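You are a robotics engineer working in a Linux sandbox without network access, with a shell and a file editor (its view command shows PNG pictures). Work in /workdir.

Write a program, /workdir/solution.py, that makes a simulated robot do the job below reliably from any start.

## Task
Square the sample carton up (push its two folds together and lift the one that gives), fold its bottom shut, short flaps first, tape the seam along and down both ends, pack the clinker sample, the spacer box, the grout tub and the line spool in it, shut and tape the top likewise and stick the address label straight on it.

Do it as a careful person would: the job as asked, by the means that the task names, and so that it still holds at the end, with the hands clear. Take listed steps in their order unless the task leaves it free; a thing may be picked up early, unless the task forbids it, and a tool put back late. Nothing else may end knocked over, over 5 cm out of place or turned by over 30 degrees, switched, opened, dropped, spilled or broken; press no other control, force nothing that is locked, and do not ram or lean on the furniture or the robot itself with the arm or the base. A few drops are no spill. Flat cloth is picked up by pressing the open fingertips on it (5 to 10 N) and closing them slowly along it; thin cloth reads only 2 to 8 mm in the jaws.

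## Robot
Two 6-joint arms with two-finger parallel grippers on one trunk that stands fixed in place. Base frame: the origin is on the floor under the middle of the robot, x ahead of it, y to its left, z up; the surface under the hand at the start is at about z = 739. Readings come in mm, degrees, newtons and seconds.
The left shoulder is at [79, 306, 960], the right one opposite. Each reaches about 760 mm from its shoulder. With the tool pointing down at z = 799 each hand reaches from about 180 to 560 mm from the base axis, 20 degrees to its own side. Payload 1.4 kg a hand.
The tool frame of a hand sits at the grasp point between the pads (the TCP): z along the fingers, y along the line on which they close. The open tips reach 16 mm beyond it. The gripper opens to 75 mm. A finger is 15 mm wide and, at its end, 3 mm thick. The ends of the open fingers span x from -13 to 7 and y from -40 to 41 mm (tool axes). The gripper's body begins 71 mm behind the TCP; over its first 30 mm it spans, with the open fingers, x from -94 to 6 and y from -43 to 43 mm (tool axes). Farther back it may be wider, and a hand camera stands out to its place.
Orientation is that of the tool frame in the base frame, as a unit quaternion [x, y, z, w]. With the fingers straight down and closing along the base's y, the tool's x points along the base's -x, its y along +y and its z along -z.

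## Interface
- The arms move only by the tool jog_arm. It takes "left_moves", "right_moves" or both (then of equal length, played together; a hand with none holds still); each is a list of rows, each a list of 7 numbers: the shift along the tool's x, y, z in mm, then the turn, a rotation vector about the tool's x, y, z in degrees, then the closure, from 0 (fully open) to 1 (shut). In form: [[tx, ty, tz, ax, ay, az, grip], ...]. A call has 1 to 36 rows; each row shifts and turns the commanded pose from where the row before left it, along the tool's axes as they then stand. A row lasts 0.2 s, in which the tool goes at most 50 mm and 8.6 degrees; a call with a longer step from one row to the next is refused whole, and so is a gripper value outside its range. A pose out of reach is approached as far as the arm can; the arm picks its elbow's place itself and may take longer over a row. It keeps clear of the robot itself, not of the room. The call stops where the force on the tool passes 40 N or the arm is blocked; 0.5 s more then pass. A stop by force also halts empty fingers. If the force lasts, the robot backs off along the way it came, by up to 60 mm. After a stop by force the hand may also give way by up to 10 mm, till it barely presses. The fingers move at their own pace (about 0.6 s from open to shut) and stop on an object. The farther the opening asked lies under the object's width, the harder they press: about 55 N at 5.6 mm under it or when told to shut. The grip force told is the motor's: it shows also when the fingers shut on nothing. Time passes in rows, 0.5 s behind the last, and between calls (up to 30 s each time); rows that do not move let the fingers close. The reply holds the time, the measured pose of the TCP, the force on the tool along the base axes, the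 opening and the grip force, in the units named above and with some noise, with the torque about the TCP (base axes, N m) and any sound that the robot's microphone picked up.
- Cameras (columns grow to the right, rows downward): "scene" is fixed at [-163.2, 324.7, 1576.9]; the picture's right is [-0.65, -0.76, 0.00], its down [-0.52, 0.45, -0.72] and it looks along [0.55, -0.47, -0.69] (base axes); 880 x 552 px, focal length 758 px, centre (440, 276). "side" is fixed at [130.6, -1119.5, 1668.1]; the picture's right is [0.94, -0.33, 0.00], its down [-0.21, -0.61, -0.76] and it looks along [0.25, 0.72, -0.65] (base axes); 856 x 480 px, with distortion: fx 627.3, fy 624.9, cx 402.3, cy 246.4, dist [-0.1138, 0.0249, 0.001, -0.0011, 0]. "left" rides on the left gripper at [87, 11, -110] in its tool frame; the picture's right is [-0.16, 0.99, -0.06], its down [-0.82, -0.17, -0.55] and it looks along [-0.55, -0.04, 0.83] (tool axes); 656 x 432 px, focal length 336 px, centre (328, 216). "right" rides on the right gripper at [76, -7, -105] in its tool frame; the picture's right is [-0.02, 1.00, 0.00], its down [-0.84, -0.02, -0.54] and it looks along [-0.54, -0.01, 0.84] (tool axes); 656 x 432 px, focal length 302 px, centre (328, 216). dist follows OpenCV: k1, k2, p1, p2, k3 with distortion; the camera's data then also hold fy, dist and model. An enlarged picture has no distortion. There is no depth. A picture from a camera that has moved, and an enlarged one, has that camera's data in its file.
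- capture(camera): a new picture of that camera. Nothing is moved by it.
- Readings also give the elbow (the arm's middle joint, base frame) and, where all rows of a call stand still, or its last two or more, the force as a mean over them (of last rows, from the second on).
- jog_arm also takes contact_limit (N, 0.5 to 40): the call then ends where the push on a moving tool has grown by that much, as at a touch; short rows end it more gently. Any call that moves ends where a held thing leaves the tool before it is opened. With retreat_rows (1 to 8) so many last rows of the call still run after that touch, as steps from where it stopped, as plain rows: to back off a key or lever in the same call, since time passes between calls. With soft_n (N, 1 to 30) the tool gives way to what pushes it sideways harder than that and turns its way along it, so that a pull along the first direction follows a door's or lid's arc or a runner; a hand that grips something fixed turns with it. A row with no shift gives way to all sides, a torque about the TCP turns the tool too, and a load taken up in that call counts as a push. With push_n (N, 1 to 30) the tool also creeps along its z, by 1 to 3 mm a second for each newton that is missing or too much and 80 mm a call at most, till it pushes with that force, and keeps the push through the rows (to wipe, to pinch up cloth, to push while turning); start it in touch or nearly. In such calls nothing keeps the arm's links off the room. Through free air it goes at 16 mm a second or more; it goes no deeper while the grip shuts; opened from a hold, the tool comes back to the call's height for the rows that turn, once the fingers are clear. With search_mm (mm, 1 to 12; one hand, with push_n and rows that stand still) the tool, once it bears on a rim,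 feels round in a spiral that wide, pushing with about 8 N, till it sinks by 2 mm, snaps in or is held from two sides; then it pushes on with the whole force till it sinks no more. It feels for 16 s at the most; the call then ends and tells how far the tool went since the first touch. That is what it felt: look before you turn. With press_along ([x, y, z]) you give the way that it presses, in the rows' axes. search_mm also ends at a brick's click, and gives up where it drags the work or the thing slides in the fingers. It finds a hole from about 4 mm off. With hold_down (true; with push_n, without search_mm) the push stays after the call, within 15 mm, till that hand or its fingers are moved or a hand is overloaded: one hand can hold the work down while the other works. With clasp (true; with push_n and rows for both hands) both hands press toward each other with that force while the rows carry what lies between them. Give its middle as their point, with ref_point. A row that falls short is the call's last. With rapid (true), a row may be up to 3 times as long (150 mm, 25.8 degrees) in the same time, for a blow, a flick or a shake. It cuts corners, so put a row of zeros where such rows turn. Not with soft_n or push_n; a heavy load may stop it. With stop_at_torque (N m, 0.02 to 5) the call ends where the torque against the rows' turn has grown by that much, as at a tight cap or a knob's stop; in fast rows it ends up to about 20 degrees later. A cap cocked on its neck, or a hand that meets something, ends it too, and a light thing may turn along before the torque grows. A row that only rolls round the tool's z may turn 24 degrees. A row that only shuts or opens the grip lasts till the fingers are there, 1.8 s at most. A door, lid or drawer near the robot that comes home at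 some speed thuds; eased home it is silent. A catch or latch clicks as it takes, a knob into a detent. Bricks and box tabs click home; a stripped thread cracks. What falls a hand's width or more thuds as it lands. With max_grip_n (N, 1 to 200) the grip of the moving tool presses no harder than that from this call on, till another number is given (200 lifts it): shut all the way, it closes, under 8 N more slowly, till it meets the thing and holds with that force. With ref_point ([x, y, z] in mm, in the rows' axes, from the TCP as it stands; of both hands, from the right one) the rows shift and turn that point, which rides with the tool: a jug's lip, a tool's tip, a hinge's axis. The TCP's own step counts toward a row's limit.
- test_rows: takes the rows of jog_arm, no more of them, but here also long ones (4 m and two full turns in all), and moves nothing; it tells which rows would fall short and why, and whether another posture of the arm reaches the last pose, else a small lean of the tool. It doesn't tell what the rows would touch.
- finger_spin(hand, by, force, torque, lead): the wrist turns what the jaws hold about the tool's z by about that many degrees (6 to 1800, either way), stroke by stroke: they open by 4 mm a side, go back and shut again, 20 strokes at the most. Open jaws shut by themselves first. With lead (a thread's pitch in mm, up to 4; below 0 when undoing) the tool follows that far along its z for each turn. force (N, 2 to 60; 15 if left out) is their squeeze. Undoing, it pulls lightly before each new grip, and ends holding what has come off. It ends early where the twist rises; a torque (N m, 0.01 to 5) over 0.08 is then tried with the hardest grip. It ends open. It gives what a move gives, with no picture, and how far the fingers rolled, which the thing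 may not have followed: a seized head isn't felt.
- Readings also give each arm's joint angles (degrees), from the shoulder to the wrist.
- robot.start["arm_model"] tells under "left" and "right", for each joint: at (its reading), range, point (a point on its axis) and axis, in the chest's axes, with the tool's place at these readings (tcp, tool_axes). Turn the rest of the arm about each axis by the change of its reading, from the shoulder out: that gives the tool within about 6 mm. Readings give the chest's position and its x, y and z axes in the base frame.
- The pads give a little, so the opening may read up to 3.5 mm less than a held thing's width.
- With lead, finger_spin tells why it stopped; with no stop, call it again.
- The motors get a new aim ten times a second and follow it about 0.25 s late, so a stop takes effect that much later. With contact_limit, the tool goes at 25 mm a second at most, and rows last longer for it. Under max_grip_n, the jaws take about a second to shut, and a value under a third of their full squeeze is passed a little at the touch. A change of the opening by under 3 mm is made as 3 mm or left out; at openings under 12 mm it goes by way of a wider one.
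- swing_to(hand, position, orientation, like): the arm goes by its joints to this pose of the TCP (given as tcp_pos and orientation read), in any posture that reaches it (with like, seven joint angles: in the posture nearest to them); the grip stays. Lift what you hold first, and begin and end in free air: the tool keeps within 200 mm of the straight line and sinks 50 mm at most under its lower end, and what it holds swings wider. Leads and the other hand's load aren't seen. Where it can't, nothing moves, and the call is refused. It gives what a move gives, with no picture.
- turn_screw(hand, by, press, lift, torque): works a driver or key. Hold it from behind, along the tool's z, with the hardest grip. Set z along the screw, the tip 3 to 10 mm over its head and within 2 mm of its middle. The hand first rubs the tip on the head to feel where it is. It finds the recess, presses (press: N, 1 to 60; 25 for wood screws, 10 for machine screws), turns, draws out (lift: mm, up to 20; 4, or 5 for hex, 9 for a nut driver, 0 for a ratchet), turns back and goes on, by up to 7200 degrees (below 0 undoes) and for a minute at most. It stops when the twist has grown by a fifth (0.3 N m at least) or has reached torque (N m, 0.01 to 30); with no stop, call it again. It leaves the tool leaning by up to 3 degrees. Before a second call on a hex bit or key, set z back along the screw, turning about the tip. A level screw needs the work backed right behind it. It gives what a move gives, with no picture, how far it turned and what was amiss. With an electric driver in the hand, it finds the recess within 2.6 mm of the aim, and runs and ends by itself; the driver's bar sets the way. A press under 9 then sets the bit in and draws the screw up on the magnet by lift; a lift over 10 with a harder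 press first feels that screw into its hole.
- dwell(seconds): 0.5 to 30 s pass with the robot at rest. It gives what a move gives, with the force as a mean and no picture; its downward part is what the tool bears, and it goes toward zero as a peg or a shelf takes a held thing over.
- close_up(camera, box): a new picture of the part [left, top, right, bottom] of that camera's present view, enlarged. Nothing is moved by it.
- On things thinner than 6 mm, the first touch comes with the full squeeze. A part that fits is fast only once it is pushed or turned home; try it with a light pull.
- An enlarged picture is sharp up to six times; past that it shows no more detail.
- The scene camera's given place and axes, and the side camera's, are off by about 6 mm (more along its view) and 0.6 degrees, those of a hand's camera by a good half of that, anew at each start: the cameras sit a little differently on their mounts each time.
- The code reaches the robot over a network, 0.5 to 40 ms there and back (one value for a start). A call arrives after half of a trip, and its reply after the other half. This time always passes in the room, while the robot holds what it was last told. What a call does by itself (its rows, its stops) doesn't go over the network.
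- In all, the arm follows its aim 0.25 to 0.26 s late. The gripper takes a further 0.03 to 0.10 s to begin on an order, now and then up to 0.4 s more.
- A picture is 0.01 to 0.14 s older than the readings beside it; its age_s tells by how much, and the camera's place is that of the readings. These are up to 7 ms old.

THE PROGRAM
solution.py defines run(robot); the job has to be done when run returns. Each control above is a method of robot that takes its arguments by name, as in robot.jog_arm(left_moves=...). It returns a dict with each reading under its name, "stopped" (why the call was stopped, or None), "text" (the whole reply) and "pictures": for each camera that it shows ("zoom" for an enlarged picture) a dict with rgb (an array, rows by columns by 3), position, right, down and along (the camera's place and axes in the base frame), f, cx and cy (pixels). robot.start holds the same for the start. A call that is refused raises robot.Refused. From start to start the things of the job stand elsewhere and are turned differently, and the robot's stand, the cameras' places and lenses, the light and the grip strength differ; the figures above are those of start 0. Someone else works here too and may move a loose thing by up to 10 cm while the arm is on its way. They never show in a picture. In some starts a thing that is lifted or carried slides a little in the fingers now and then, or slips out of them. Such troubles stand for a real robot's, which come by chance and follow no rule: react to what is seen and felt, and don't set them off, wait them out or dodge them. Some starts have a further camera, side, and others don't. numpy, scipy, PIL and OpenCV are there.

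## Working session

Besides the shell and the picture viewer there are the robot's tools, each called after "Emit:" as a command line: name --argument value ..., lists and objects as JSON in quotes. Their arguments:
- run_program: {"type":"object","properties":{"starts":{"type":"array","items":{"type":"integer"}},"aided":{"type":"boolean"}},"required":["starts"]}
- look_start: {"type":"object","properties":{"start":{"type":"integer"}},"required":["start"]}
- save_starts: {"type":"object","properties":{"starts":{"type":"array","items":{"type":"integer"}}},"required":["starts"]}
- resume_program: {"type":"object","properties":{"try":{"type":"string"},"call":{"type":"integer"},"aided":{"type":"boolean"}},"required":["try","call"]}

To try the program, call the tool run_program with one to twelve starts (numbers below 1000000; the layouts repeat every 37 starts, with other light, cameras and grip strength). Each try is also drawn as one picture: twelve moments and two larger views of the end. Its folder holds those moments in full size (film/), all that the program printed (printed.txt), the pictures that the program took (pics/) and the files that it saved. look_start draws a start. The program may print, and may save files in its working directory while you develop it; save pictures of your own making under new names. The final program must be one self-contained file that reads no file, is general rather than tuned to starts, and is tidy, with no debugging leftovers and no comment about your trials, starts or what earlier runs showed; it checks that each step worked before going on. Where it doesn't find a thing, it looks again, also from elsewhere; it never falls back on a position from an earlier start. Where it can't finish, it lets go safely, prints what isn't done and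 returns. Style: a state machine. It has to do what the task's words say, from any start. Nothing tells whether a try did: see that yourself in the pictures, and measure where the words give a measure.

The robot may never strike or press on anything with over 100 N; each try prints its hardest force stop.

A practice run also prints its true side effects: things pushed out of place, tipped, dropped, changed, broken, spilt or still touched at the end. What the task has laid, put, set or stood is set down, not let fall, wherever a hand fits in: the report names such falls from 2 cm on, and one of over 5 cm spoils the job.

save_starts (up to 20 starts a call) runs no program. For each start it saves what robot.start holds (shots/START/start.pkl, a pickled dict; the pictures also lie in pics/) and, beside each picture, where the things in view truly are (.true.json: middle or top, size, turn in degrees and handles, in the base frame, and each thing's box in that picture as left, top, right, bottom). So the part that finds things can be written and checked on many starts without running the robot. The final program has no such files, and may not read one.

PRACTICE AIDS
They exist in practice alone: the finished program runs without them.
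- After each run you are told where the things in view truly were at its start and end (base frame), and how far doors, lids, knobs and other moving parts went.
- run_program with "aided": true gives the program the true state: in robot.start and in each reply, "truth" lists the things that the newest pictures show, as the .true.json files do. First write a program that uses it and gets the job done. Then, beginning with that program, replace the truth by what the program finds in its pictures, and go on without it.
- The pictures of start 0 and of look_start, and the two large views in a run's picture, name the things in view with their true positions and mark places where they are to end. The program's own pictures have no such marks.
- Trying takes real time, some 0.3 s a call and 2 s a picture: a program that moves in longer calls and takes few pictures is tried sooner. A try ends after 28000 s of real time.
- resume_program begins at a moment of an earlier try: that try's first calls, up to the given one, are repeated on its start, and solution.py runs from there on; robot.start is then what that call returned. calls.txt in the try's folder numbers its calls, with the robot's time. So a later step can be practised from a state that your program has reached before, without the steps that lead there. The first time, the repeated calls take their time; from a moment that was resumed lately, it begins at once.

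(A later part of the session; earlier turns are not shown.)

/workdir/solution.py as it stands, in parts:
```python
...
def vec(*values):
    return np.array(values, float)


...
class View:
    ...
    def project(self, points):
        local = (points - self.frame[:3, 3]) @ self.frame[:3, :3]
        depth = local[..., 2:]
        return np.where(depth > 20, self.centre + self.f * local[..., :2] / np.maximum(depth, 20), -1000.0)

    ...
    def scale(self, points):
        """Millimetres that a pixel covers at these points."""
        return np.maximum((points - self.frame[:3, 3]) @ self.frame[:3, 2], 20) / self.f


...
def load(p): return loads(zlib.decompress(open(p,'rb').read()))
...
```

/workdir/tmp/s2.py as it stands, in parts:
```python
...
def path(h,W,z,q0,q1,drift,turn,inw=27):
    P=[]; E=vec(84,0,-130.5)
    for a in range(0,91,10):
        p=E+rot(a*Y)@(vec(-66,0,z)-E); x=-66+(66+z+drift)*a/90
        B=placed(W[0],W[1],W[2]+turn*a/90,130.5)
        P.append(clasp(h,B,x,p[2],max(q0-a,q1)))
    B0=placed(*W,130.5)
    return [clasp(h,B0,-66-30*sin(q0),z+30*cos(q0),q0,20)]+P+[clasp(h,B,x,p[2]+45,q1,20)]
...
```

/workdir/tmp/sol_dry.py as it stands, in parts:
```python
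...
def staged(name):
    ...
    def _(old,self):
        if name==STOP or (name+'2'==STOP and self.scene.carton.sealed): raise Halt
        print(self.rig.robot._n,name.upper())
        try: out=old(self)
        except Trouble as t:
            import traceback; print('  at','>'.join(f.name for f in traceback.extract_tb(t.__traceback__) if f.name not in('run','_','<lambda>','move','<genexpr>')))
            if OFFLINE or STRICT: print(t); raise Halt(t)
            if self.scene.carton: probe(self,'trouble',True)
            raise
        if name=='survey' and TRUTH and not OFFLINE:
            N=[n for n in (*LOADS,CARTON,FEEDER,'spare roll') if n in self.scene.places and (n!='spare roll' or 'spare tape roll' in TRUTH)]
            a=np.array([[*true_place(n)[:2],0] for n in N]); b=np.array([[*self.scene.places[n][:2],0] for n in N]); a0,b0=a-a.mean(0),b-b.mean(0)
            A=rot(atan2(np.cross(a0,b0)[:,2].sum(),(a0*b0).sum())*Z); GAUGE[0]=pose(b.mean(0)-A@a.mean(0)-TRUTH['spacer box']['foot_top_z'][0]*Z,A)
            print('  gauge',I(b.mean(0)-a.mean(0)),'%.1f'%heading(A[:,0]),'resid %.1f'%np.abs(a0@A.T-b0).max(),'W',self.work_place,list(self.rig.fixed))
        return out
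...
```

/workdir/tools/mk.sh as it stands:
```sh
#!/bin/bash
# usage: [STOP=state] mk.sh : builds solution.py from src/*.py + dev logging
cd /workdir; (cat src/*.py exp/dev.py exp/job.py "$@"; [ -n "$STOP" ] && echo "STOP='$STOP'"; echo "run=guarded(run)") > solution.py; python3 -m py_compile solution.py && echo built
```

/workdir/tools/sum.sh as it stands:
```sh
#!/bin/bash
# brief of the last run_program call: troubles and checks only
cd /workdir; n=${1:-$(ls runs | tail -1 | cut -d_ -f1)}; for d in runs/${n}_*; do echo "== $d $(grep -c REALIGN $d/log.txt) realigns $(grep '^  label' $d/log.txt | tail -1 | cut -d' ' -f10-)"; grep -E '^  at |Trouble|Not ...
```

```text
truly, parts that move: sample carton left bottom flap turns from 90 (shut) to 0 (open) degrees: 0 at the start, 0 to 0 on the way, 0 at the end; sample carton front bottom flap turns from 90 (shut) to 0 (open) degrees: 0 at the start, -21.5 to 0.1 on the way, -8.1 at the end; sample carton left wall turns from 90 (shut) to 0 (open) degrees: 2 at the start, 2 to 135 on the way, 87.5 at the end; sample carton back bottom flap turns from 90 (shut) to 0 (open) degrees: 0 at the start, -20.6 to 8.8 on the way, -8.1 at the end; sample carton left top flap turns from 90 (shut) to 0 (open) degrees: 0 at the start, 0 to 0 on the way, 0 at the end; sample carton front top flap turns from 90 (shut) to 0 (open) degrees: 0 at the start, 0 to 2 on the way, 1.3 at the end; sample carton right bottom flap turns from 90 (shut) to 0 (open) degrees: -0 at the start, -0 to -0 on the way, -0 at the end; sample carton back wall turns from 90 (shut) to 0 (open) degrees: 178 at the start, 45 to 178 on the way, 92.5 at the end

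start 247: the program ran to its end; ended at 2106 s after 1501 calls; force stops 0; side effects: none; picture: runs/097_start247/film.png
truly, at the start (base frame, mm): sample carton middle [423.0, -55.0, 737.0], turned -79.0 degrees; clinker sample middle [263.0, 152.0, 748.0], turned 60.0 degrees; sample carton inside top [379.0, -64.0, 819.0], turned -79.0 degrees; spacer box middle [350.0, 330.0, 753.0], turned 122.0 degrees; grout tub middle [431.0, 251.0, 755.0], turned 27.0 degrees; line spool middle [434.0, 102.0, 754.0], turned 155.0 degrees; address label middle [530.0, 189.0, 811.0], turned -85.0 degrees; sample carton left bottom flap middle [332.0, -42.0, 744.0], turned to 0.0 degrees (shut 90.0, open 0.0); sample carton front bottom flap middle [334.0, -73.0, 737.0], turned to 0.0 degrees (shut 90.0, open 0.0); label feeder middle [556.0, 191.0, 773.0], turned -85.0 degrees; sample carton left wall middle [417.0, -26.0, 744.0], turned to 2.0 degrees (shut 90.0, open 0.0); crayon pack middle [465.0, 399.0, 746.0], turned 24.0 degrees; sample carton back bottom flap middle [364.0, -230.0, 747.0], turned to 0.0 degrees (shut 90.0, open 0.0); sample carton right bottom flap middle [374.0, -258.0, 740.0], turned to -0.0 degrees (shut 90.0, open 0.0); sample carton back wall middle [454.0, -212.0, 747.0], turned to 178.0 degrees (shut 90.0, open 0.0); sample carton left top flap middle [503.0, -9.0, 744.0], turned to 0.0 degrees (shut 90.0, open 0.0)
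truly, at the end (base frame, mm): sample carton middle [567.0, -159.0, 788.0], turned -53.0 degrees; clinker sample middle [465.0, -205.0, 755.0], turned 126.0 degrees; sample carton inside top [501.0, -207.0, 743.0], turned -53.0 degrees; grout tub middle [538.0, -268.0, 762.0], turned -70.0 degrees; line spool middle [487.0, -127.0, 761.0], turned -93.0 degrees; address label middle [467.0, -229.0, 840.0], turned -143.0 degrees; crayon pack middle [465.0, 399.0, 746.0], turned 24.0 degrees; red tape gun middle [477.0, -485.0, 764.0], turned 37.0 degrees; sample carton back wall middle [432.0, -251.0, 788.0], turned to 87.9 degrees (shut 90.0, open 0.0); sample carton back top flap middle [464.0, -227.0, 838.0], turned to 90.2 degrees (shut 90.0, open 0.0); spare tape roll middle [511.0, -640.0, 760.0], turned -85.0 degrees; label feeder middle [556.0, 191.0, 773.0], turned -85.0 degrees; sample carton right top flap middle [543.0, -261.0, 835.0], turned to 89.9 degrees (shut 90.0, open 0.0); sample carton back bottom flap middle [464.0, -227.0, 737.0], turned to 90.0 degrees (shut 90.0, open 0.0); sample carton right wall middle [566.0, -295.0, 788.0], turned to 92.1 degrees (shut 90.0, open 0.0); sample carton left top flap middle [455.0, -149.0, 835.0], turned to 89.9 degrees (shut 90.0, open 0.0)
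truly, parts that move: sample carton left bottom flap turns from 90 (shut) to 0 (open) degrees: 0 at the start, -0.5 to 126.5 on the way, 89.7 at the end; sample carton front bottom flap turns from 90 (shut) to 0 (open) degrees: 0 at the start, -21.4 to 90.3 on the way, 90 at the end; sample carton left wall turns from 90 (shut) to 0 (open) degrees: 2 at the start, 2 to 135 on the way, 92.1 at the end; sample carton back bottom flap turns from 90 (shut) to 0 (open) degrees: 0 at the start, -20.6 to 90.3 on the way, 90 at the end; sample carton right bottom flap turns from 90 (shut) to 0 (open) degrees: -0 at the start, -0 to 125.7 on the way, 89.7 at the end; sample carton back wall turns from 90 (shut) to 0 (open) degrees: 178 at the start, 45 to 178 on the way, 87.9 at the end; sample carton left top flap turns from 90 (shut) to 0 (open) degrees: 0 at the start, 0 to 122.5 on the way, 89.9 at the end; sample carton right wall turns from 90 (shut) to 0 (open) degrees: 2 at the start, 2 to 135 on the way, 92.1 at the end

start 248: the program ran to its end; ended at 1166 s after 882 calls; force stops 0; side effects: none; picture: runs/097_start248/film.png
truly, at the start (base frame, mm): sample carton middle [384.0, -142.0, 739.0], turned -71.0 degrees; clinker sample middle [303.0, 86.0, 751.0], turned -57.0 degrees; sample carton inside top [342.0, -156.0, 821.0], turned -71.0 degrees; spacer box middle [436.0, 88.0, 755.0], turned -129.0 degrees; grout tub middle [257.0, 330.0, 757.0], turned -60.0 degrees; line spool middle [317.0, 226.0, 755.0], turned -159.0 degrees; address label middle [447.0, 218.0, 813.0], turned -85.0 degrees; sample carton left bottom flap middle [292.0, -141.0, 746.0], turned to 0.0 degrees (shut 90.0, open 0.0); label feeder middle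 [473.0, 220.0, 775.0], turned -85.0 degrees; sample carton front bottom flap middle [298.0, -171.0, 739.0], turned to 0.0 degrees (shut 90.0, open 0.0); sample carton left wall middle [375.0, -114.0, 746.0], turned to 2.0 degrees (shut 90.0, open 0.0); sample carton left top flap middle [458.0, -86.0, 746.0], turned to 0.0 degrees (shut 90.0, open 0.0); sample carton front top flap middle [471.0, -113.0, 739.0], turned to 0.0 degrees (shut 90.0, open 0.0); crayon pack middle [480.0, 346.0, 748.0], turned 1.0 degrees; sample carton back bottom flap middle [349.0, -323.0, 749.0], turned to 0.0 degrees (shut 90.0, open 0.0); sample carton back wall middle [435.0, -294.0, 749.0], turned to 178.0 degrees (shut 90.0, open 0.0)
truly, at the end (base frame, mm): sample carton middle [426.0, -247.0, 869.0], turned -56.0 degrees; clinker sample middle [303.0, 86.0, 751.0], turned -57.0 degrees; sample carton inside top [494.0, -201.0, 913.0], turned -56.0 degrees; spacer box middle [436.0, 88.0, 755.0], turned -129.0 degrees; grout tub middle [257.0, 330.0, 757.0], turned -60.0 degrees; line spool middle [317.0, 226.0, 755.0], turned -159.0 degrees; address label middle [447.0, 218.0, 813.0], turned -85.0 degrees; crayon pack middle [480.0, 346.0, 748.0], turned 1.0 degrees; red tape gun middle [436.0, -523.0, 766.0], turned 33.0 degrees; label feeder middle [473.0, 220.0, 775.0], turned -85.0 degrees; sample carton front bottom flap middle [453.0, -229.0, 944.0], turned to 53.2 degrees (shut 90.0, open 0.0); sample carton front top flap middle [427.0, -246.0, 778.0], turned to 1.6 degrees (shut 90.0, open 0.0); sample carton right bottom flap middle [531.0, -258.0, 916.0], turned to 88.8 degrees (shut 90.0, open 0.0); sample carton right wall middle [555.0, -291.0, 869.0], turned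 to 92.1 degrees (shut 90.0, open 0.0); spare tape roll middle [520.0, -698.0, 762.0], turned -86.0 degrees; sample carton left bottom flap middle [453.0, -139.0, 916.0], turned to 88.8 degrees (shut 90.0, open 0.0)
truly, parts that move: sample carton left bottom flap turns from 90 (shut) to 0 (open) degrees: 0 at the start, 0 to 127.4 on the way, 88.8 at the end; sample carton front bottom flap turns from 90 (shut) to 0 (open) degrees: 0 at the start, -21.2 to 90.3 on the way, 53.2 at the end; sample carton left wall turns from 90 (shut) to 0 (open) degrees: 2 at the start, 2 to 135 on the way, 92.1 at the end; sample carton left top flap turns from 90 (shut) to 0 (open) degrees: 0 at the start, 0 to 0 on the way, 0 at the end; sample carton front top flap turns from 90 (shut) to 0 (open) degrees: 0 at the start, 0 to 2.6 on the way, 1.6 at the end; sample carton back bottom flap turns from 90 (shut) to 0 (open) degrees: 0 at the start, -20.8 to 90.3 on the way, 53.1 at the end; sample carton back wall turns from 90 (shut) to 0 (open) degrees: 178 at the start, 45 to 178 on the way, 87.9 at the end; sample carton right bottom flap turns from 90 (shut) to 0 (open) degrees: -0 at the start, -0.1 to 125.2 on the way, 88.8 at the end

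start 249: the program ran to its end; ended at 2056 s after 1522 calls; force stops 0; side effects: none; picture: runs/097_start249/film.png
truly, at the start (base frame, mm): sample carton middle [401.0, -53.0, 749.0], turned -75.0 degrees; clinker sample middle [248.0, 153.0, 760.0], turned 96.0 degrees; sample carton inside top [358.0, -64.0, 831.0], turned -75.0 degrees; spacer box middle [386.0, 200.0, 764.0], turned -82.0 degrees; grout tub middle [277.0, 256.0, 766.0], turned -127.0 degrees; line spool middle [379.0, 309.0, 767.0], turned -94.0 degrees; address label middle [494.0, 177.0, 822.0], turned -70.0 degrees; sample carton front bottom flap middle [313.0, -77.0, 749.0], turned to 0.0 degrees (shut 90.0, open 0.0); sample carton left bottom flap middle [309.0, -47.0, 756.0], turned to 0.0 degrees (shut 90.0, open 0.0); sample carton left wall middle [393.0, -24.0, 756.0], turned to 2.0 degrees (shut 90.0, open 0.0); sample carton back bottom flap middle [354.0, -231.0, 759.0], turned to 0.0 degrees (shut 90.0, open 0.0); sample carton back wall middle [443.0, -207.0, 759.0], turned to 178.0 degrees (shut 90.0, open 0.0); sample carton left top flap middle [478.0, -1.0, 756.0], turned to 0.0 degrees (shut 90.0, open 0.0); sample carton front top flap middle [489.0, -29.0, 749.0], turned to 0.0 degrees (shut 90.0, open 0.0); sample carton back top flap middle [531.0, -183.0, 759.0], turned to 0.0 degrees (shut 90.0, open 0.0); crayon pack middle [424.0, 410.0, 758.0], turned -32.0 degrees
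truly, at the end (base frame, mm): sample carton middle [561.0, -148.0, 800.0], turned -53.0 degrees; clinker sample middle [458.0, -195.0, 767.0], turned 122.0 degrees; sample carton inside top [495.0, -197.0, 755.0], turned -53.0 degrees; spacer box middle [527.0, -174.0, 772.0], turned -54.0 degrees; grout tub middle [524.0, -255.0, 773.0], turned 70.0 degrees; line spool middle [484.0, -114.0, 774.0], turned 48.0 degrees; address label middle [462.0, -217.0, 852.0], turned -145.0 degrees; crayon pack middle [424.0, 410.0, 758.0], turned -32.0 degrees; red tape gun middle [449.0, -442.0, 776.0], turned -12.0 degrees; sample carton back wall middle [427.0, -242.0, 800.0], turned to 88.4 degrees (shut 90.0, open 0.0); spare tape roll middle [509.0, -617.0, 771.0], turned -83.0 degrees; label feeder middle [519.0, 186.0, 785.0], turned -70.0 degrees; sample carton back top flap middle [459.0, -218.0, 850.0], turned to 90.2 degrees (shut 90.0, open 0.0); sample carton right top flap middle [537.0, -252.0, 847.0], turned to 89.9 degrees (shut 90.0, open 0.0); sample carton back bottom flap middle [459.0, -218.0, 749.0], turned to 90.0 degrees (shut 90.0, open 0.0); sample carton right wall middle [560.0, -285.0, 800.0], turned to 91.6 degrees (shut 90.0, open 0.0)
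truly, parts that move: sample carton front bottom flap turns from 90 (shut) to 0 (open) degrees: 0 at the start, -21.6 to 90.3 on the way, 90 at the end; sample carton left bottom flap turns from 90 (shut) to 0 (open) degrees: 0 at the start, 0 to 127.1 on the way, 89.7 at the end; sample carton left wall turns from 90 (shut) to 0 (open) degrees: 2 at the start, 2 to 135 on the way, 91.6 at the end; sample carton back bottom flap turns from 90 (shut) to 0 (open) degrees: 0 at the start, -20.2 to 90.3 on the way, 90 at the end; sample carton back wall turns from 90 (shut) to 0 (open) degrees: 178 at the start, 45 to 178 on the way, 88.4 at the end; sample carton left top flap turns from 90 (shut) to 0 (open) degrees: 0 at the start, 0 to 121.3 on the way, 89.9 at the end; sample carton front top flap turns from 90 (shut) to 0 (open) degrees: 0 at the start, -20.5 to 90.3 on the way, 90.2 at the end; sample carton back top flap turns from 90 (shut) to 0 (open) degrees: 0 at the start, -20.6 to 90.3 on the way, 90.2 at the end

start 250: the program ran to its end; ended at 1963 s after 1446 calls; force stops 0; side effects: none; picture: runs/097_start250/film.png
truly, at the start (base frame, mm): sample carton middle [514.0, -209.0, 738.0], turned -110.0 degrees; clinker sample middle [604.0, 153.0, 748.0], turned 12.0 degrees; sample carton inside top [472.0, -193.0, 820.0], turned -110.0 degrees; spacer box middle [441.0, 200.0, 755.0], turned 86.0 degrees; grout tub middle [458.0, 94.0, 756.0], turned -165.0 degrees; line spool middle [406.0, -2.0, 755.0], turned 26.0 degrees; address label middle [620.0, 40.0, 812.0], turned -91.0 degrees; sample carton back bottom flap middle [372.0, -327.0, 748.0], turned to 0.0 degrees (shut 90.0, open 0.0); sample carton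 front bottom flap middle [428.0, -177.0, 738.0], turned to 0.0 degrees (shut 90.0, open 0.0); sample carton left bottom flap middle [442.0, -150.0, 745.0], turned to 0.0 degrees (shut 90.0, open 0.0); sample carton back wall middle [458.0, -359.0, 748.0], turned to 178.0 degrees (shut 90.0, open 0.0); sample carton left wall middle [524.0, -181.0, 745.0], turned to 2.0 degrees (shut 90.0, open 0.0); sample carton back top flap middle [543.0, -391.0, 748.0], turned to 0.0 degrees (shut 90.0, open 0.0); sample carton front top flap middle [599.0, -241.0, 738.0], turned to 0.0 degrees (shut 90.0, open 0.0); sample carton left top flap middle [606.0, -211.0, 745.0], turned to 0.0 degrees (shut 90.0, open 0.0); crayon pack middle [577.0, 247.0, 748.0], turned 14.0 degrees
truly, at the end (base frame, mm): sample carton middle [536.0, -182.0, 789.0], turned -56.0 degrees; clinker sample middle [438.0, -221.0, 756.0], turned 121.0 degrees; sample carton inside top [468.0, -228.0, 744.0], turned -56.0 degrees; spacer box middle [501.0, -202.0, 762.0], turned 124.0 degrees; grout tub middle [496.0, -291.0, 764.0], turned 152.0 degrees; line spool middle [461.0, -136.0, 762.0], turned 165.0 degrees; address label middle [435.0, -246.0, 842.0], turned -145.0 degrees; sample carton back wall middle [397.0, -268.0, 789.0], turned to 87.8 degrees (shut 90.0, open 0.0); sample carton back top flap middle [431.0, -245.0, 840.0], turned to 90.2 degrees (shut 90.0, open 0.0); sample carton right top flap middle [508.0, -283.0, 836.0], turned to 89.9 degrees (shut 90.0, open 0.0); red tape gun middle [499.0, -640.0, 766.0], turned 16.0 degrees; sample carton back bottom flap middle [431.0, -245.0, 738.0], turned to 90.0 degrees (shut 90.0, open 0.0); sample carton right wall middle [529.0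, -318.0, 789.0], turned to 92.2 degrees (shut 90.0, open 0.0); sample carton left top flap middle [426.0, -167.0, 836.0], turned to 89.9 degrees (shut 90.0, open 0.0); crayon pack middle [577.0, 247.0, 748.0], turned 14.0 degrees; sample carton front top flap middle [503.0, -205.0, 840.0], turned to 90.2 degrees (shut 90.0, open 0.0)
truly, parts that move: sample carton back bottom flap turns from 90 (shut) to 0 (open) degrees: 0 at the start, -20.5 to 90.3 on the way, 90 at the end; sample carton front bottom flap turns from 90 (shut) to 0 (open) degrees: 0 at the start, -21.4 to 90.3 on the way, 90 at the end; sample carton left bottom flap turns from 90 (shut) to 0 (open) degrees: 0 at the start, -0.4 to 127.9 on the way, 89.7 at the end; sample carton back wall turns from 90 (shut) to 0 (open) degrees: 178 at the start, 45 to 178 on the way, 87.8 at the end; sample carton left wall turns from 90 (shut) to 0 (open) degrees: 2 at the start, 2 to 135 on the way, 92.2 at the end; sample carton back top flap turns from 90 (shut) to 0 (open) degrees: 0 at the start, -21.2 to 90.3 on the way, 90.2 at the end; sample carton front top flap turns from 90 (shut) to 0 (open) degrees: 0 at the start, -20.5 to 90.3 on the way, 90.2 at the end; sample carton left top flap turns from 90 (shut) to 0 (open) degrees: 0 at the start, -1.3 to 122.1 on the way, 89.9 at the end

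start 251: the program ran to its end; ended at 2126 s after 1585 calls; force stops 0; side effects: none; picture: runs/097_start251/film.png
truly, at the start (base frame, mm): clinker sample middle [348.0, -51.0, 757.0], turned 56.0 degrees; sample carton inside top [481.0, -323.0, 828.0], turned -90.0 degrees; spacer box middle [411.0, 182.0, 761.0], turned -59.0 degrees; grout tub middle [347.0, 77.0, 764.0], turned 61.0 degrees; line spool middle [509.0, -154.0, 763.0], turned 28.0 degrees; address label middle [607.0, -3.0, 819.0], turned -87.0 degrees; sample carton left bottom flap middle [438.0, -293.0, 753.0], turned to 0.0 degrees (shut 90.0, open 0.0); sample carton front bottom flap middle [434.0, -324.0, 746.0], turned to 0.0 degrees (shut 90.0, open 0.0); sample carton left wall middle [526.0, -293.0, 753.0], turned to 2.0 degrees (shut 90.0, open 0.0); sample carton back bottom flap middle [435.0, -483.0, 755.0], turned to 0.0 degrees (shut 90.0, open 0.0); sample carton right bottom flap middle [439.0, -514.0, 749.0], turned to -0.0 degrees (shut 90.0, open 0.0); crayon pack middle [537.0, 200.0, 755.0], turned -17.0 degrees; sample carton back wall middle [526.0, -483.0, 755.0], turned to 178.0 degrees (shut 90.0, open 0.0); sample carton left top flap middle [613.0, -293.0, 753.0], turned to 0.0 degrees (shut 90.0, open 0.0); sample carton front top flap middle [617.0, -323.0, 746.0], turned to 0.0 degrees (shut 90.0, open 0.0); sample carton right wall middle [526.0, -513.0, 749.0], turned to 2.0 degrees (shut 90.0, open 0.0)
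truly, at the end (base frame, mm): sample carton middle [540.0, -190.0, 796.0], turned -58.0 degrees; clinker sample middle [434.0, -227.0, 765.0], turned 118.0 degrees; sample carton inside top [471.0, -234.0, 752.0], turned -58.0 degrees; spacer box middle [504.0, -210.0, 768.0], turned 122.0 degrees; grout tub middle [494.0, -296.0, 771.0], turned -71.0 degrees; line spool middle [462.0, -142.0, 770.0], turned 88.0 degrees; address label middle [433.0, -251.0, 849.0], turned -148.0 degrees; sample carton back wall middle [398.0, -272.0, 796.0], turned to 87.8 degrees (shut 90.0, open 0.0); sample carton back top flap middle [432.0, -250.0, 847.0], turned to 90.2 degrees (shut 90.0, open 0.0); sample carton right top flap middle [508.0, -291.0, 843.0], turned to 89.9 degrees (shut 90.0, open 0.0); sample carton back bottom flap middle [432.0, -250.0, 746.0], turned to 90.0 degrees (shut 90.0, open 0.0); crayon pack middle [537.0, 200.0, 755.0], turned -17.0 degrees; sample carton right wall middle [528.0, -326.0, 796.0], turned to 92.2 degrees (shut 90.0, open 0.0); sample carton left top flap middle [430.0, -172.0, 843.0], turned to 89.9 degrees (shut 90.0, open 0.0); sample carton front top flap middle [505.0, -212.0, 847.0], turned to 90.2 degrees (shut 90.0, open 0.0); red tape gun middle [524.0, -689.0, 773.0], turned -11.0 degrees
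truly, parts that move: sample carton left bottom flap turns from 90 (shut) to 0 (open) degrees: 0 at the start, 0 to 128.6 on the way, 89.7 at the end; sample carton front bottom flap turns from 90 (shut) to 0 (open) degrees: 0 at the start, -21.4 to 90.3 on the way, 90 at the end; sample carton left wall turns from 90 (shut) to 0 (open) degrees: 2 at the start, 2 to 135 on the way, 92.2 at the end; sample carton back bottom flap turns from 90 (shut) to 0 (open) degrees: 0 at the start, -20.6 to 90.3 on the way, 90 at the end; sample carton right bottom flap turns from 90 (shut) to 0 (open) degrees: -0 at the start, -0 to 126.7 on the way, 89.7 at the end; sample carton back wall turns from 90 (shut) to 0 (open) degrees: 178 at the start, 45 to 178 on the way, 87.8 at the end; sample carton left top flap turns from 90 (shut) to 0 (open) degrees: 0 at the start, -1.7 to 125.2 on the way, 89.9 at the end; sample carton front top flap turns from 90 (shut) to 0 (open) degrees: 0 at the start, -20.4 to 90.3 on the way, 90.2 at the end

start 252: the program ran to its end; ended at 2016 s after 1531 calls; force stops 0; side effects: none; picture: runs/097_start252/film.png
truly, at the start (base frame, mm): sample carton middle [522.0, -287.0, 741.0], turned -58.0 degrees; clinker sample middle [405.0, -96.0, 751.0], turned -4.0 degrees; sample carton inside top [484.0, -310.0, 823.0], turned -58.0 degrees; spacer box middle [412.0, 156.0, 758.0], turned 4.0 degrees; grout tub middle [441.0, 64.0, 757.0], turned -7.0 degrees; line spool middle [348.0, 4.0, 757.0], turned -35.0 degrees; address label middle [533.0, -7.0, 815.0], turned -98.0 degrees; sample carton left bottom flap middle [431.0, -307.0, 748.0], turned to 0.0 degrees (shut 90.0, open 0.0); sample carton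 front bottom flap middle [444.0, -335.0, 741.0], turned to 0.0 degrees (shut 90.0, open 0.0); sample carton left wall middle [506.0, -261.0, 748.0], turned to 2.0 degrees (shut 90.0, open 0.0); sample carton left top flap middle [580.0, -215.0, 748.0], turned to 0.0 degrees (shut 90.0, open 0.0); sample carton front top flap middle [599.0, -239.0, 741.0], turned to 0.0 degrees (shut 90.0, open 0.0); sample carton back bottom flap middle [528.0, -471.0, 751.0], turned to 0.0 degrees (shut 90.0, open 0.0); label feeder middle [559.0, -11.0, 777.0], turned -98.0 degrees; sample carton back wall middle [606.0, -423.0, 751.0], turned to 178.0 degrees (shut 90.0, open 0.0); sample carton right bottom flap middle [547.0, -494.0, 744.0], turned to -0.0 degrees (shut 90.0, open 0.0)
truly, at the end (base frame, mm): sample carton middle [514.0, -209.0, 792.0], turned -59.0 degrees; clinker sample middle [406.0, -239.0, 758.0], turned -61.0 degrees; sample carton inside top [444.0, -251.0, 747.0], turned -59.0 degrees; spacer box middle [476.0, -233.0, 765.0], turned -61.0 degrees; grout tub middle [464.0, -318.0, 764.0], turned -66.0 degrees; line spool middle [438.0, -165.0, 764.0], turned 99.0 degrees; address label middle [410.0, -268.0, 844.0], turned -150.0 degrees; sample carton back wall middle [371.0, -288.0, 792.0], turned to 87.8 degrees (shut 90.0, open 0.0); sample carton back top flap middle [406.0, -267.0, 842.0], turned to 90.2 degrees (shut 90.0, open 0.0); sample carton right top flap middle [480.0, -309.0, 839.0], turned to 89.9 degrees (shut 90.0, open 0.0); sample carton right wall middle [500.0, -345.0, 792.0], turned to 92.2 degrees (shut 90.0, open 0.0); sample carton back bottom flap middle [406.0, -267.0, 741.0], turned to 90.0 degrees (shut 90.0, open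 0.0); sample carton left top flap middle [405.0, -188.0, 839.0], turned to 89.9 degrees (shut 90.0, open 0.0); sample carton front top flap middle [479.0, -230.0, 842.0], turned to 90.2 degrees (shut 90.0, open 0.0); crayon pack middle [573.0, 239.0, 750.0], turned 12.0 degrees; sample carton left wall middle [385.0, -152.0, 792.0], turned to 92.2 degrees (shut 90.0, open 0.0)
truly, parts that move: sample carton left bottom flap turns from 90 (shut) to 0 (open) degrees: 0 at the start, -0.3 to 124.8 on the way, 89.7 at the end; sample carton front bottom flap turns from 90 (shut) to 0 (open) degrees: 0 at the start, -21.6 to 90.3 on the way, 90 at the end; sample carton left wall turns from 90 (shut) to 0 (open) degrees: 2 at the start, 2 to 135 on the way, 92.2 at the end; sample carton left top flap turns from 90 (shut) to 0 (open) degrees: 0 at the start, 0 to 120.4 on the way, 89.9 at the end; sample carton front top flap turns from 90 (shut) to 0 (open) degrees: 0 at the start, -20.8 to 90.3 on the way, 90.2 at the end; sample carton back bottom flap turns from 90 (shut) to 0 (open) degrees: 0 at the start, -20.5 to 90.3 on the way, 90 at the end; sample carton back wall turns from 90 (shut) to 0 (open) degrees: 178 at the start, 45 to 178 on the way, 87.8 at the end; sample carton right bottom flap turns from 90 (shut) to 0 (open) degrees: -0 at the start, -1.3 to 124.8 on the way, 89.7 at the end
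```

```bash
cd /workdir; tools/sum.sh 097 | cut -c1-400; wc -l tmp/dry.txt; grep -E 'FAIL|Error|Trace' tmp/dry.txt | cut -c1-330
```

```text
== runs/097_start229 2 realigns q0.47 true None
== runs/097_start236 4 realigns q0.42 true None
1    >> # 1032 the right forearm leant on something, up to 5 N 
== runs/097_start239 4 realigns q0.39 true None
1   at pack>park>bring>take! pack the grout tub: the left hand does not get down round the grout tub
== runs/097_start242 3 realigns 
1   at clear>park>bring>take! square the carton up: the left hand did not get the grout tub
7   at pack>park! pack the clinker sample: there is no room to set the clinker sample aside
1 Not done: pack the clinker sample; pack the spacer box; shut and tape the top; stick the label on; put the tape gun back
== runs/097_start245 5 realigns q0.51 true None
1   at pack>park>bring>take>jog! pack the line spool: stopped in row 7 (left hand): the held thing left the tool; the commanded pose is now the measured one
== runs/097_start246 0 realigns 
1   at ready_gun>shift_gun>bring>put>travel>jog! shut and tape the bottom: stopped in row 6 (right hand): the held thing left the tool; the commanded pose is now the measured on
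6   at recover>let_go>break_off>locate! shut and tape the bottom: the tape gun is not to be seen
1 Not done: shut and tape the bottom; pack the grout tub; pack the line spool; pack the clinker sample; pack the spacer box; shut an
== runs/097_start247 6 realigns q0.52 true None
== runs/097_start248 1 realigns 
1   at tape>take>jog! shut and tape the bottom: stopped in row 6 (right hand): the held thing left the tool; the commanded pose is now the measured on
6   at ready_gun>shift_gun>bring>take! shut and tape the bottom: the right hand did not get the tape gun
1 Not done: shut and tape the bottom; pack the grout tub; pack the line spool; pack the clinker sample; pack the spacer box; shut an
== runs/097_start249 3 realigns q0.46 true None
1    >> # 1113 the right forearm leant on something, up to 6 N 
== runs/097_start250 5 realigns q0.54 true None
== runs/097_start251 4 realigns q0.59 true None
== runs/097_start252 3 realigns q0.40 true None
29 tmp/dry.txt
```

```bash
cd /workdir; for s in 245 246 248; do echo "== $s"; grep -n -B7 -A6 -m1 'left the tool' runs/097_start$s/log.txt | cut -c1-170; done; echo; grep -h '  miss' runs/097_*/log.txt | sed -E 's/.*(left|right) \((-?[0-9]+) (-?[0-9]+)\) q(.*)/\1 \3 \4/' | awk '$3>0.45{c[$1" "$2]++} END{for(k in c) print k, c[k]}' | sort -k1,1 -k2n | tr '\n' ';'; grep -h '  down' runs/097_*/log.txt | awk '{print $2,$NF}' | sort | uniq -c | tr '\n' ';'
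```

```text
== 245
56-  down 0 (-1 -1 -3) open 23
57-  858 track (484 -198 35) W92 (4 -2 -8 -8) q0.43 | true 
58-858 PACK
59-  873 find line spool (609 14 0) q0.62 err (0 0 0)
60-  miss line spool left (0 -1) q0.66
61-  down 0 (-1 0 1) open 21
62-  at pack>park>bring>take>jog
63:Trouble in trying to pack the line spool: stopped in row 7 (left hand): the held thing left the tool; the commanded pose is now the measured one
64-882 RECOVER
65-  891 find line spool (609 24 0) q0.67 err (0 0 0)
66-  903 track (487 -202 35) W92 (0 2 -8 -8) q0.42 | true 
67-903 PACK
68-  918 find line spool (608 24 0) q0.46 err (0 0 0)
69-  miss line spool right (2 -2) q0.63
== 246
18-325 SPREAD
19-  360 track (489 -194 36) W88 (-1 0 -7 -9) q0.55 | true 
20-360 READY_GUN
21-  369 find tape gun (591 -662 -19) q0.62 err (0 0 0)
22-  miss tape gun right (0 -1) q0.59
23-  down 0 (0 0 -1) open 24
24-  at ready_gun>shift_gun>bring>put>travel>jog
25:Trouble in trying to shut and tape the bottom: stopped in row 6 (right hand): the held thing left the tool; the commanded pose is now the measured one
26-382 RECOVER
27-  389 find tape gun (589 -664 2) q0.15 err (0 0 0)
28-  395 find tape gun (589 -664 2) q0.15 err (0 0 0)
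29-  401 find tape gun (589 -664 2) q0.14 err (0 0 0)
30-  407 find tape gun (589 -664 2) q0.13 err (0 0 0)
31-  at recover>let_go>break_off>locate
== 248
42-  590 track (482 -198 35) W91 (90 90 90 90) q0.40 | true 
43-  613 track (481 -197 35) W91 (90 90 91 90) q0.42 | true 
44-613 TAPE
45-  619 find tape gun (457 -494 30) q0.60 err (0 0 0)
46-  miss tape gun right (0 0) q0.68
47-  down 0 (-1 1 -1) open 24
48-  at tape>take>jog
49:Trouble in trying to shut and tape the bottom: stopped in row 6 (right hand): the held thing left the tool; the commanded pose is now the measured one
50-628 RECOVER
51-  635 find tape gun (454 -493 -6) q0.41 err (0 0 0)
52-  647 track (483 -198 34) W92 (91 91 89 92) q0.39 | true 
53-647 READY_GUN
54-  656 find tape gun (453 -494 -5) q0.55 err (0 0 0)
55-  miss tape gun right (0 0) q0.53

left -1 3;left 0 20;left 1 1;right -2 3;right -1 7;right 0 61;right 1 13;      1 -7 17;      6 0 17;      3 0 18;      3 0 19;      2 0 20;     11 0 21;      8 0 22;      8 0 23;     64 0 24;      2 0 26;      3 0 27;      1 0 32;      1 0 37;      1 7 17;
```

```bash
cd /workdir && for x in "245 876 884" "246 372 384" "248 620 700"; do set -- $x; echo "== $1"; awk -v a=$2 -v b=$3 '$1>=a && $1<=b' runs/097_start$1/trace.txt | cut -d'|' -f1 | sed 's/<genexpr>//'; done; grep -n 'down\|miss' runs/097_start248/log.txt | head -5; grep -n '>>\|slip\|slid' runs/097_start24[568]/printed.txt | cut -c1-200 | head -20; ls runs/097_start246/ runs/097_start246/film | tr '\n' ' '
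```

```text
== 245
877 <take L(236 98 -28)e(-1 1 1)f(0 0 0)w75.0   
879 <grip L(235 99 -36)e(-1 2 -6)f(0 0 0)w52.2   
881 <take L(235 95 44)e(-1 -1 3)f(0 0 0)w23.0   
883 <back_off R(-391 -88 140)e(0 -1 0)f(0 0 0)w61.7   
== 246
373 <settle R(-263 -388 -71)e(0 0 -1)f(0 1 0)w45.0   
375 <take R(-263 -389 -115)e(0 -1 -1)f(0 -1 1)w45.0   
377 <grip R(-263 -389 -118)e(0 0 -3)f(0 1 0)w21.7   
379 <take R(-263 -392 -44)e(0 -3 1)f(-1 5 -4)w21.7   
381 <travel R(-288 -398 -18)e(47 -26 28)f(-2 -1 0)w0.0   
383 <back_off R(-280 -415 12)e(8 -16 28)f(1 -6 1)w0.0   
== 248
621 <take R(-278 -251 -73)e(-1 0 1)f(0 -1 0)w44.6   
623 <take R(-277 -250 -120)e(0 1 -1)f(0 -3 -1)w44.6   
625 <grip R(-279 -251 -120)e(-1 1 -1)f(0 0 2)w21.8   
627 <take R(-270 -258 -62)e(7 -6 -13)f(1 0 1)w0.0   
629 <back_off R(-258 -266 -45)e(11 -8 17)f(0 -3 0)w0.0   
631 <back_off L(5 14 232)e(1 -21 153)f(1 1 0)w48.6   
636 <travel L(-46 347 232)e(-1 20 2)f(0 0 0)w74.6   
639 <travel R(-228 -8 165)e(0 1 1)f(0 -1 1)w74.8   
642 <inspect R(-228 -8 166)e(0 1 1)f(0 0 0)w74.8   
648 <travel L(153 619 63)e(-2 0 0)f(1 1 0)w74.6   
651 <travel R(-271 -198 -45)e(-1 0 0)f(0 2 0)w74.8   
658 <take R(-272 -199 -70)e(0 0 0)f(0 0 -1)w44.7   
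660 <take R(-273 -198 -116)e(-1 1 -1)f(0 -1 1)w44.7   
662 <settle R(-271 -197 -116)e(0 2 -1)f(-1 0 0)w44.7   
664 <settle R(-271 -199 -115)e(1 0 0)f(0 0 0)w44.7   
666 <grip R(-271 -200 -115)e(0 0 0)f(0 0 0)w0.0   
668 <grip R(-271 -200 -115)e(0 0 0)f(0 -1 0)w45.2   
670 <take R(-271 -198 -47)e(1 2 -2)f(1 0 0)w45.2   
672 <back_off R(-271 -198 -47)e(0 0 0)f(0 0 0)w45.2   
674 <back_off L(151 619 62)e(-1 0 0)f(-1 0 0)w74.6   
676 <travel L(-49 329 223)e(0 0 1)f(0 -1 0)w74.6   
679 <travel R(-228 -9 165)e(-1 1 1)f(0 -1 0)w75.0   
682 <inspect R(-228 -10 166)e(0 1 2)f(0 0 0)w75.0   
688 <travel L(156 618 64)e(-1 0 0)f(1 -1 1)w74.6   
691 <travel R(-272 -197 -46)e(0 1 -1)f(-1 1 0)w75.0   
698 <take R(-274 -200 -71)e(-2 0 -1)f(0 0 1)w45.0   
700 <settle R(-273 -200 -70)e(0 0 0)f(0 1 0)w45.0   
4:  miss tape gun right (0 0) q0.59
5:  down 0 (-1 1 0) open 24
13:  miss tape gun right (0 0) q0.61
14:  down 0 (0 0 0) open 24
27:  miss tape gun right (0 0) q0.61
runs/097_start246/: calls.txt f04.pkl f05.pkl f06.pkl f07.pkl f09.pkl f10.pkl f11.pkl f12.pkl f14.pkl f15.pkl f16.pkl f17.pkl f19.pkl f20.pkl f21.pkl f22.pkl f24.pkl f25.pkl f26.pkl f27.pkl f29.pkl f30.pkl f31.pkl f32.pkl film film.png log.txt p01.pkl p01_track.png p02.pkl p02_track.png p03.pkl p03_track.png p08.pkl p08_track.png p13.pkl p13_track.png p18.pkl p18_track.png p23.pkl p23_track.png p28.pkl p28_track.png p33.pkl p33_track.png pics printed.txt solution.py trace.txt  runs/097_start246/film: 00_0s.png 01_36s.png 02_64s.png 03_109s.png 04_190s.png 05_237s.png 06_330s.png 07_414s.png 08_582s.png 09_810s.png 10_898s.png 11_1046s.png 
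```

```bash
cd /workdir && cat > tmp/v.py <<'EOF'
import sys; sys.path[:0]=['/workdir']
import solution as S, glob, cv2, numpy as np, os
D=S.load(sorted(glob.glob('runs/097_start246/f*.pkl'))[3])
ims=[cv2.resize(v.rgb[...,::-1],(450,300)) for v in D['views']][:3]
fs=sorted(glob.glob('runs/097_start248/pics/*.png'),key=lambda f:int(os.path.basename(f).split('_')[0]))
k=[i for i,f in enumerate(fs) if 'right' in f and 'left' not in fs[i-1]]
ims+=[cv2.resize(cv2.imread(fs[i]),(450,300)) for i in (k[-8],k[-6],k[-6]+1)]
cv2.imwrite('tmp/m.jpg',np.vstack([np.hstack(ims[:3]),np.hstack(ims[3:])]))
EOF
python3 tmp/v.py
```

```text
(no output)
```

View /workdir/tmp/m.jpg

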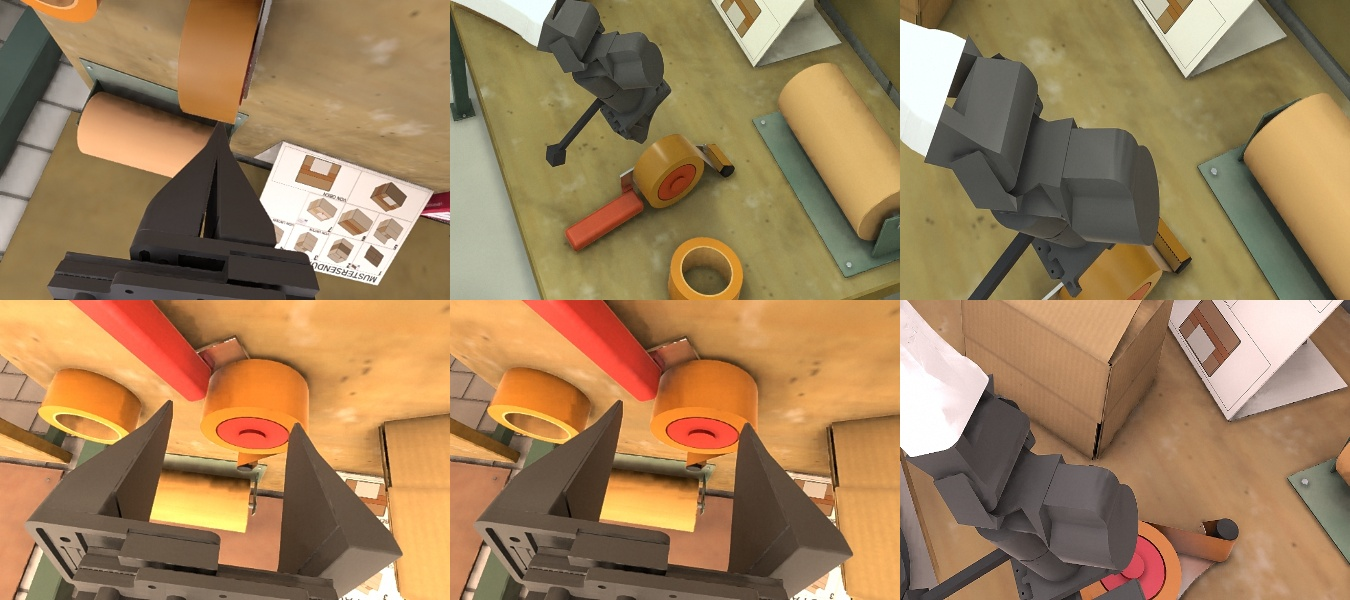

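```bash
cd /workdir && grep -l 'left the tool' runs/0[89]*/log.txt | while read f; do echo "$f $(grep -B1 'left the tool' $f | grep ' at ' | tr '\n' ' ')"; done; ls -d runs/08[4-9]_* runs/09*_* | wc -l; grep -H '  slip' runs/09*/log.txt | sed -E 's/runs\/(.*)\/log.txt: *slip tape gun \(([^)]*)\) (q[0-9.]*).*/\1 \2 \3/' | awk '{if($2*$2+$4*$4>36 || $6*$6>25) print}' | tr '\n' ';'; echo; grep -h -B3 -A8 -m1 'did not get the grout' runs/097_start242/log.txt | cut -c1-150; grep -c 'did not get' runs/09*/log.txt | grep -v ':0' | tr '\n' ' '
```

```text
runs/085_start0/log.txt 
runs/085_start1/log.txt 
runs/085_start5/log.txt 
runs/087_start1/log.txt 
runs/089_start8/log.txt 
runs/090_start11/log.txt 
runs/092_start22/log.txt 
runs/092_start27/log.txt 
runs/092_start33/log.txt 
runs/094_start15/log.txt 
runs/094_start32/log.txt 
runs/095_start190/log.txt   at pack>bring>put>travel>jog 
runs/095_start191/log.txt   at tape>travel>jog 
runs/095_start218/log.txt   at ready_gun>shift_gun>bring>take>jog 
runs/096_start238/log.txt   at pack>bring>take>jog 
runs/097_start245/log.txt   at pack>park>bring>take>jog 
runs/097_start246/log.txt   at ready_gun>shift_gun>bring>put>travel>jog 
runs/097_start248/log.txt   at tape>take>jog 
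106
090_start0 -2 0 7 0 0 0 q0.51;091_start11 -4 0 7 0 0 0 q0.56;091_start14 -4 -1 7 0 0 0 q0.51;092_start32 -3 0 6 0 2 0 q0.45;094_start15 -6 -1 5 0 -2 0 q0.50;094_start15 -7 0 7 0 -3 0 q0.53;094_start30 -1 0 6 0 0 0 q0.55;095_start185 -1 0 6 0 1 0 q0.53;095_start185 -4 0 6 0 0 0 q0.47;096_start238 -6 -1 2 0 0 -1 q0.71;096_start241 -6 -1 2 0 0 0 q0.56;097_start229 -3 0 6 0 0 0 q0.53;097_start249 -8 -1 2 0 -1 0 q0.54;097_start249 -10 -1 1 0 0 0 q0.50;
  miss grout tub left (-1 2) q0.15
  down 0 (0 0 1) open 23
  at clear>park>bring>take
Trouble in trying to square the carton up: the left hand did not get the grout tub
162 RECOVER
  178 track (488 -338 5) W2 (1 1 -1 0) q0.56 | true 
  187 find sample carton (488 -338 6) q0.54 err (0 0 0)
187 CLEAR
  196 find grout tub (415 -142 0) q0.54 err (0 0 0)
  209 find grout tub (416 -141 0) q0.50 err (0 0 0)
  miss grout tub left (0 0) q0.61
  down 0 (0 -1 2) open 23
runs/090_start9/log.txt:1 runs/091_start11/log.txt:1 runs/092_start22/log.txt:5 runs/092_start34/log.txt:1 runs/094_start33/log.txt:1 runs/096_start236/log.txt:1 runs/097_start242/log.txt:1 runs/097_start248/log.txt:6 
```

```bash
cd /workdir && python3 - <<'EOF'
import cv2,numpy as np,glob,os,sys
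sys.path[:0]=['/workdir']
import solution as S
D=S.load(sorted(glob.glob('runs/097_start246/f*.pkl'))[7])
ims=[]
for v in D['views']:
    c=v.project(S.vec(530,-695,50)); r=int(190/v.scale(S.vec(530,-695,50)))
    im=cv2.getRectSubPix(v.rgb[...,::-1].copy(),(2*r,int(1.4*r)),tuple(map(float,c))); ims.append(cv2.resize(im,(460,322)))
ims=(ims+[ims[0]*0]*6)[:6]
cv2.imwrite('tmp/m.jpg',np.vstack([np.hstack(ims[:3]),np.hstack(ims[3:])]))
EOF
```

```text
(no output)
```

View /workdir/tmp/m.jpg

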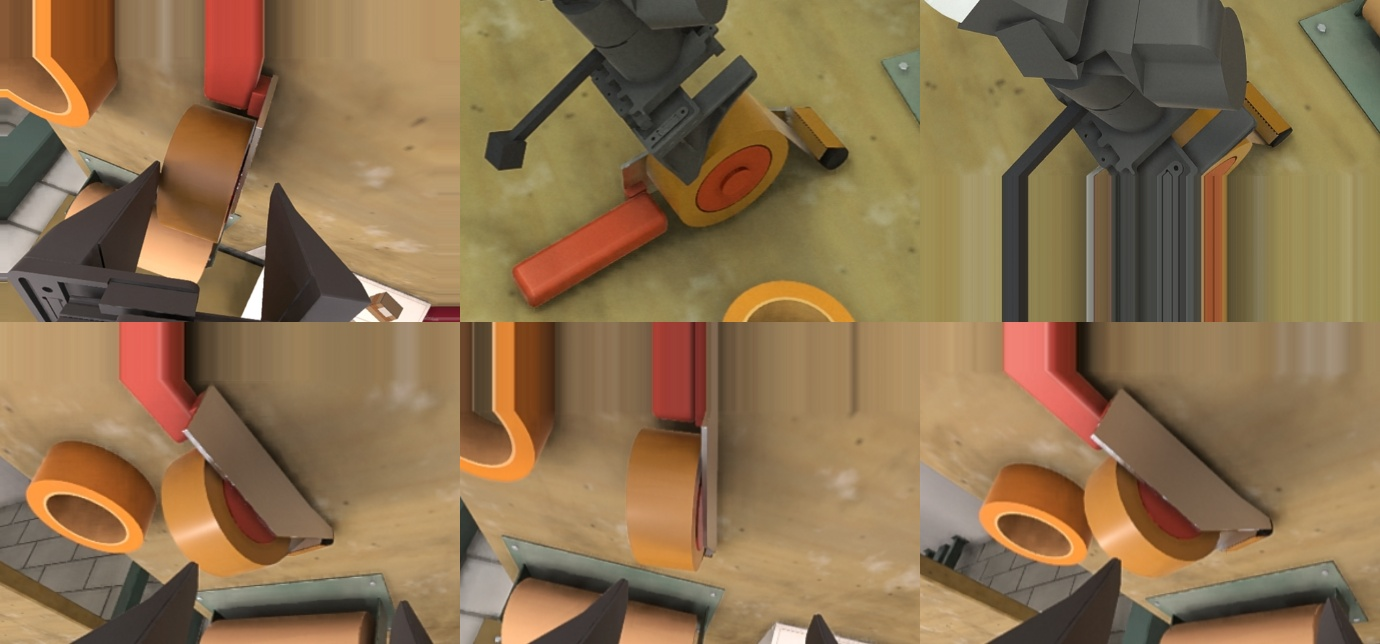

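```bash
cd /workdir; for f in $(grep -l 'left the tool' runs/0[89]*/log.txt); do echo "$f: $(grep -B12 -m1 'left the tool' $f | grep -E '^[0-9]+ [A-Z]|find' | tail -2 | sed 's/ err.*//' | tr -s ' ' | tr '\n' ' ') $(grep -m1 -o 'row [0-9]*' $f) => $(grep -A6 -m1 'left the tool' $f | grep -m1 find | sed 's/ err.*//'| tr -s ' ')"; done | cut -c6-200; grep -A30 -m1 'no room to set' runs/097_start242/log.txt | head -3; grep find runs/097_start242/log.txt | tail -12 | cut -c1-60
```

```text
085_start0/log.txt: 654 FOLD_SHORT 691 FOLD_SHORT  row 6 => 
085_start1/log.txt:  891 find spacer box (498 144 111) q0.55  902 find spacer box (498 145 111) q0.59  row 5 =>  929 find spacer box (502 146 110) q0.56
085_start5/log.txt:  793 find line spool (345 -9 0) q0.65  806 find line spool (345 -10 0) q0.65  row 5 =>  864 find line spool (351 -8 0) q0.58
087_start1/log.txt: 544 TAPE  552 find tape gun (553 -506 40) q0.61  row 6 =>  577 find tape gun (550 -504 44) q0.63
089_start8/log.txt: 1223 PACK  1234 find grout tub (403 82 0) q0.64  row 7 =>  1270 find grout tub (394 79 0) q0.53
090_start11/log.txt: 408 READY_GUN  417 find tape gun (509 -705 -18) q0.66  row 3 =>  442 find tape gun (527 -718 -14) q0.54
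092_start22/log.txt: 405 CLEAR  414 find spacer box (397 57 95) q0.53  row 3 =>  441 find spacer box (398 57 96) q0.51
092_start27/log.txt:  1155 find spacer box (329 20 1) q0.58  1169 find spacer box (329 21 0) q0.57  row 33 =>  1188 find spacer box (538 27 78) q0.65
092_start33/log.txt: 230 CLEAR  243 find tape gun (451 -612 -20) q0.60  row 9 =>  260 find tape gun (438 -618 -19) q0.66
094_start15/log.txt:  737 find tape gun (527 -664 15) q0.72  743 find tape gun (527 -665 16) q0.69  row 9 =>  764 find tape gun (520 -674 20) q0.72
094_start32/log.txt: 1011 PACK  1020 find spacer box (529 123 164) q0.66  row 6 =>  1039 find spacer box (529 119 166) q0.66
095_start190/log.txt: 1073 PACK  1084 find spacer box (312 159 119) q0.53  row 12 =>  1101 find spacer box (388 122 160) q0.58
095_start191/log.txt: 666 TAPE  674 find tape gun (438 -676 14) q0.70  row 30 =>  693 find tape gun (639 -607 91) q0.47
095_start218/log.txt: 436 READY_GUN  449 find tape gun (430 -706 -36) q0.66  row 9 =>  464 find tape gun (406 -719 -36) q0.72
096_start238/log.txt:  938 find line spool (299 -9 0) q0.62  956 find line spool (301 -10 0) q0.62  row 6 =>  977 find line spool (292 -7 0) q0.55
097_start245/log.txt: 858 PACK  873 find line spool (609 14 0) q0.62  row 7 =>  891 find line spool (609 24 0) q0.67
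097_start246/log.txt: 360 READY_GUN  369 find tape gun (591 -662 -19) q0.62  row 6 =>  389 find tape gun (589 -664 2) q0.15
097_start248/log.txt: 613 TAPE  619 find tape gun (457 -494 30) q0.60  row 6 =>  635 find tape gun (454 -493 -6) q0.41
Trouble in trying to pack the clinker sample: there is no room to set the clinker sample aside
1103 RECOVER
  1119 track (478 -196 36) W92 (3 -3 -8 -9) q0.45 | true 
  209 find grout tub (416 -141 0) q0.50 err (0 0 0)
  246 find grout tub (434 140 0) q0.45 err (0 0 0)
  264 find clinker sample (528 -95 117) q0.58 err (0 0 0)
  293 find clinker sample (524 109 120) q0.55 err (0 0 0)
  325 find sample carton (487 -322 -11) q0.56 err (0 0 0)
  488 find tape gun (561 -667 -7) q0.68 err (0 0 0)
  525 find tape gun (531 -606 24) q0.64 err (0 0 0)
  709 find tape gun (531 -606 23) q0.70 err (0 0 0)
  971 find grout tub (432 139 0) q0.61 err (0 0 0)
  1016 find line spool (559 19 0) q0.63 err (0 0 0)
  1049 find line spool (434 140 0) q0.59 err (0 0 0)
  1067 find line spool (434 140 0) q0.63 err (0 0 0)
```

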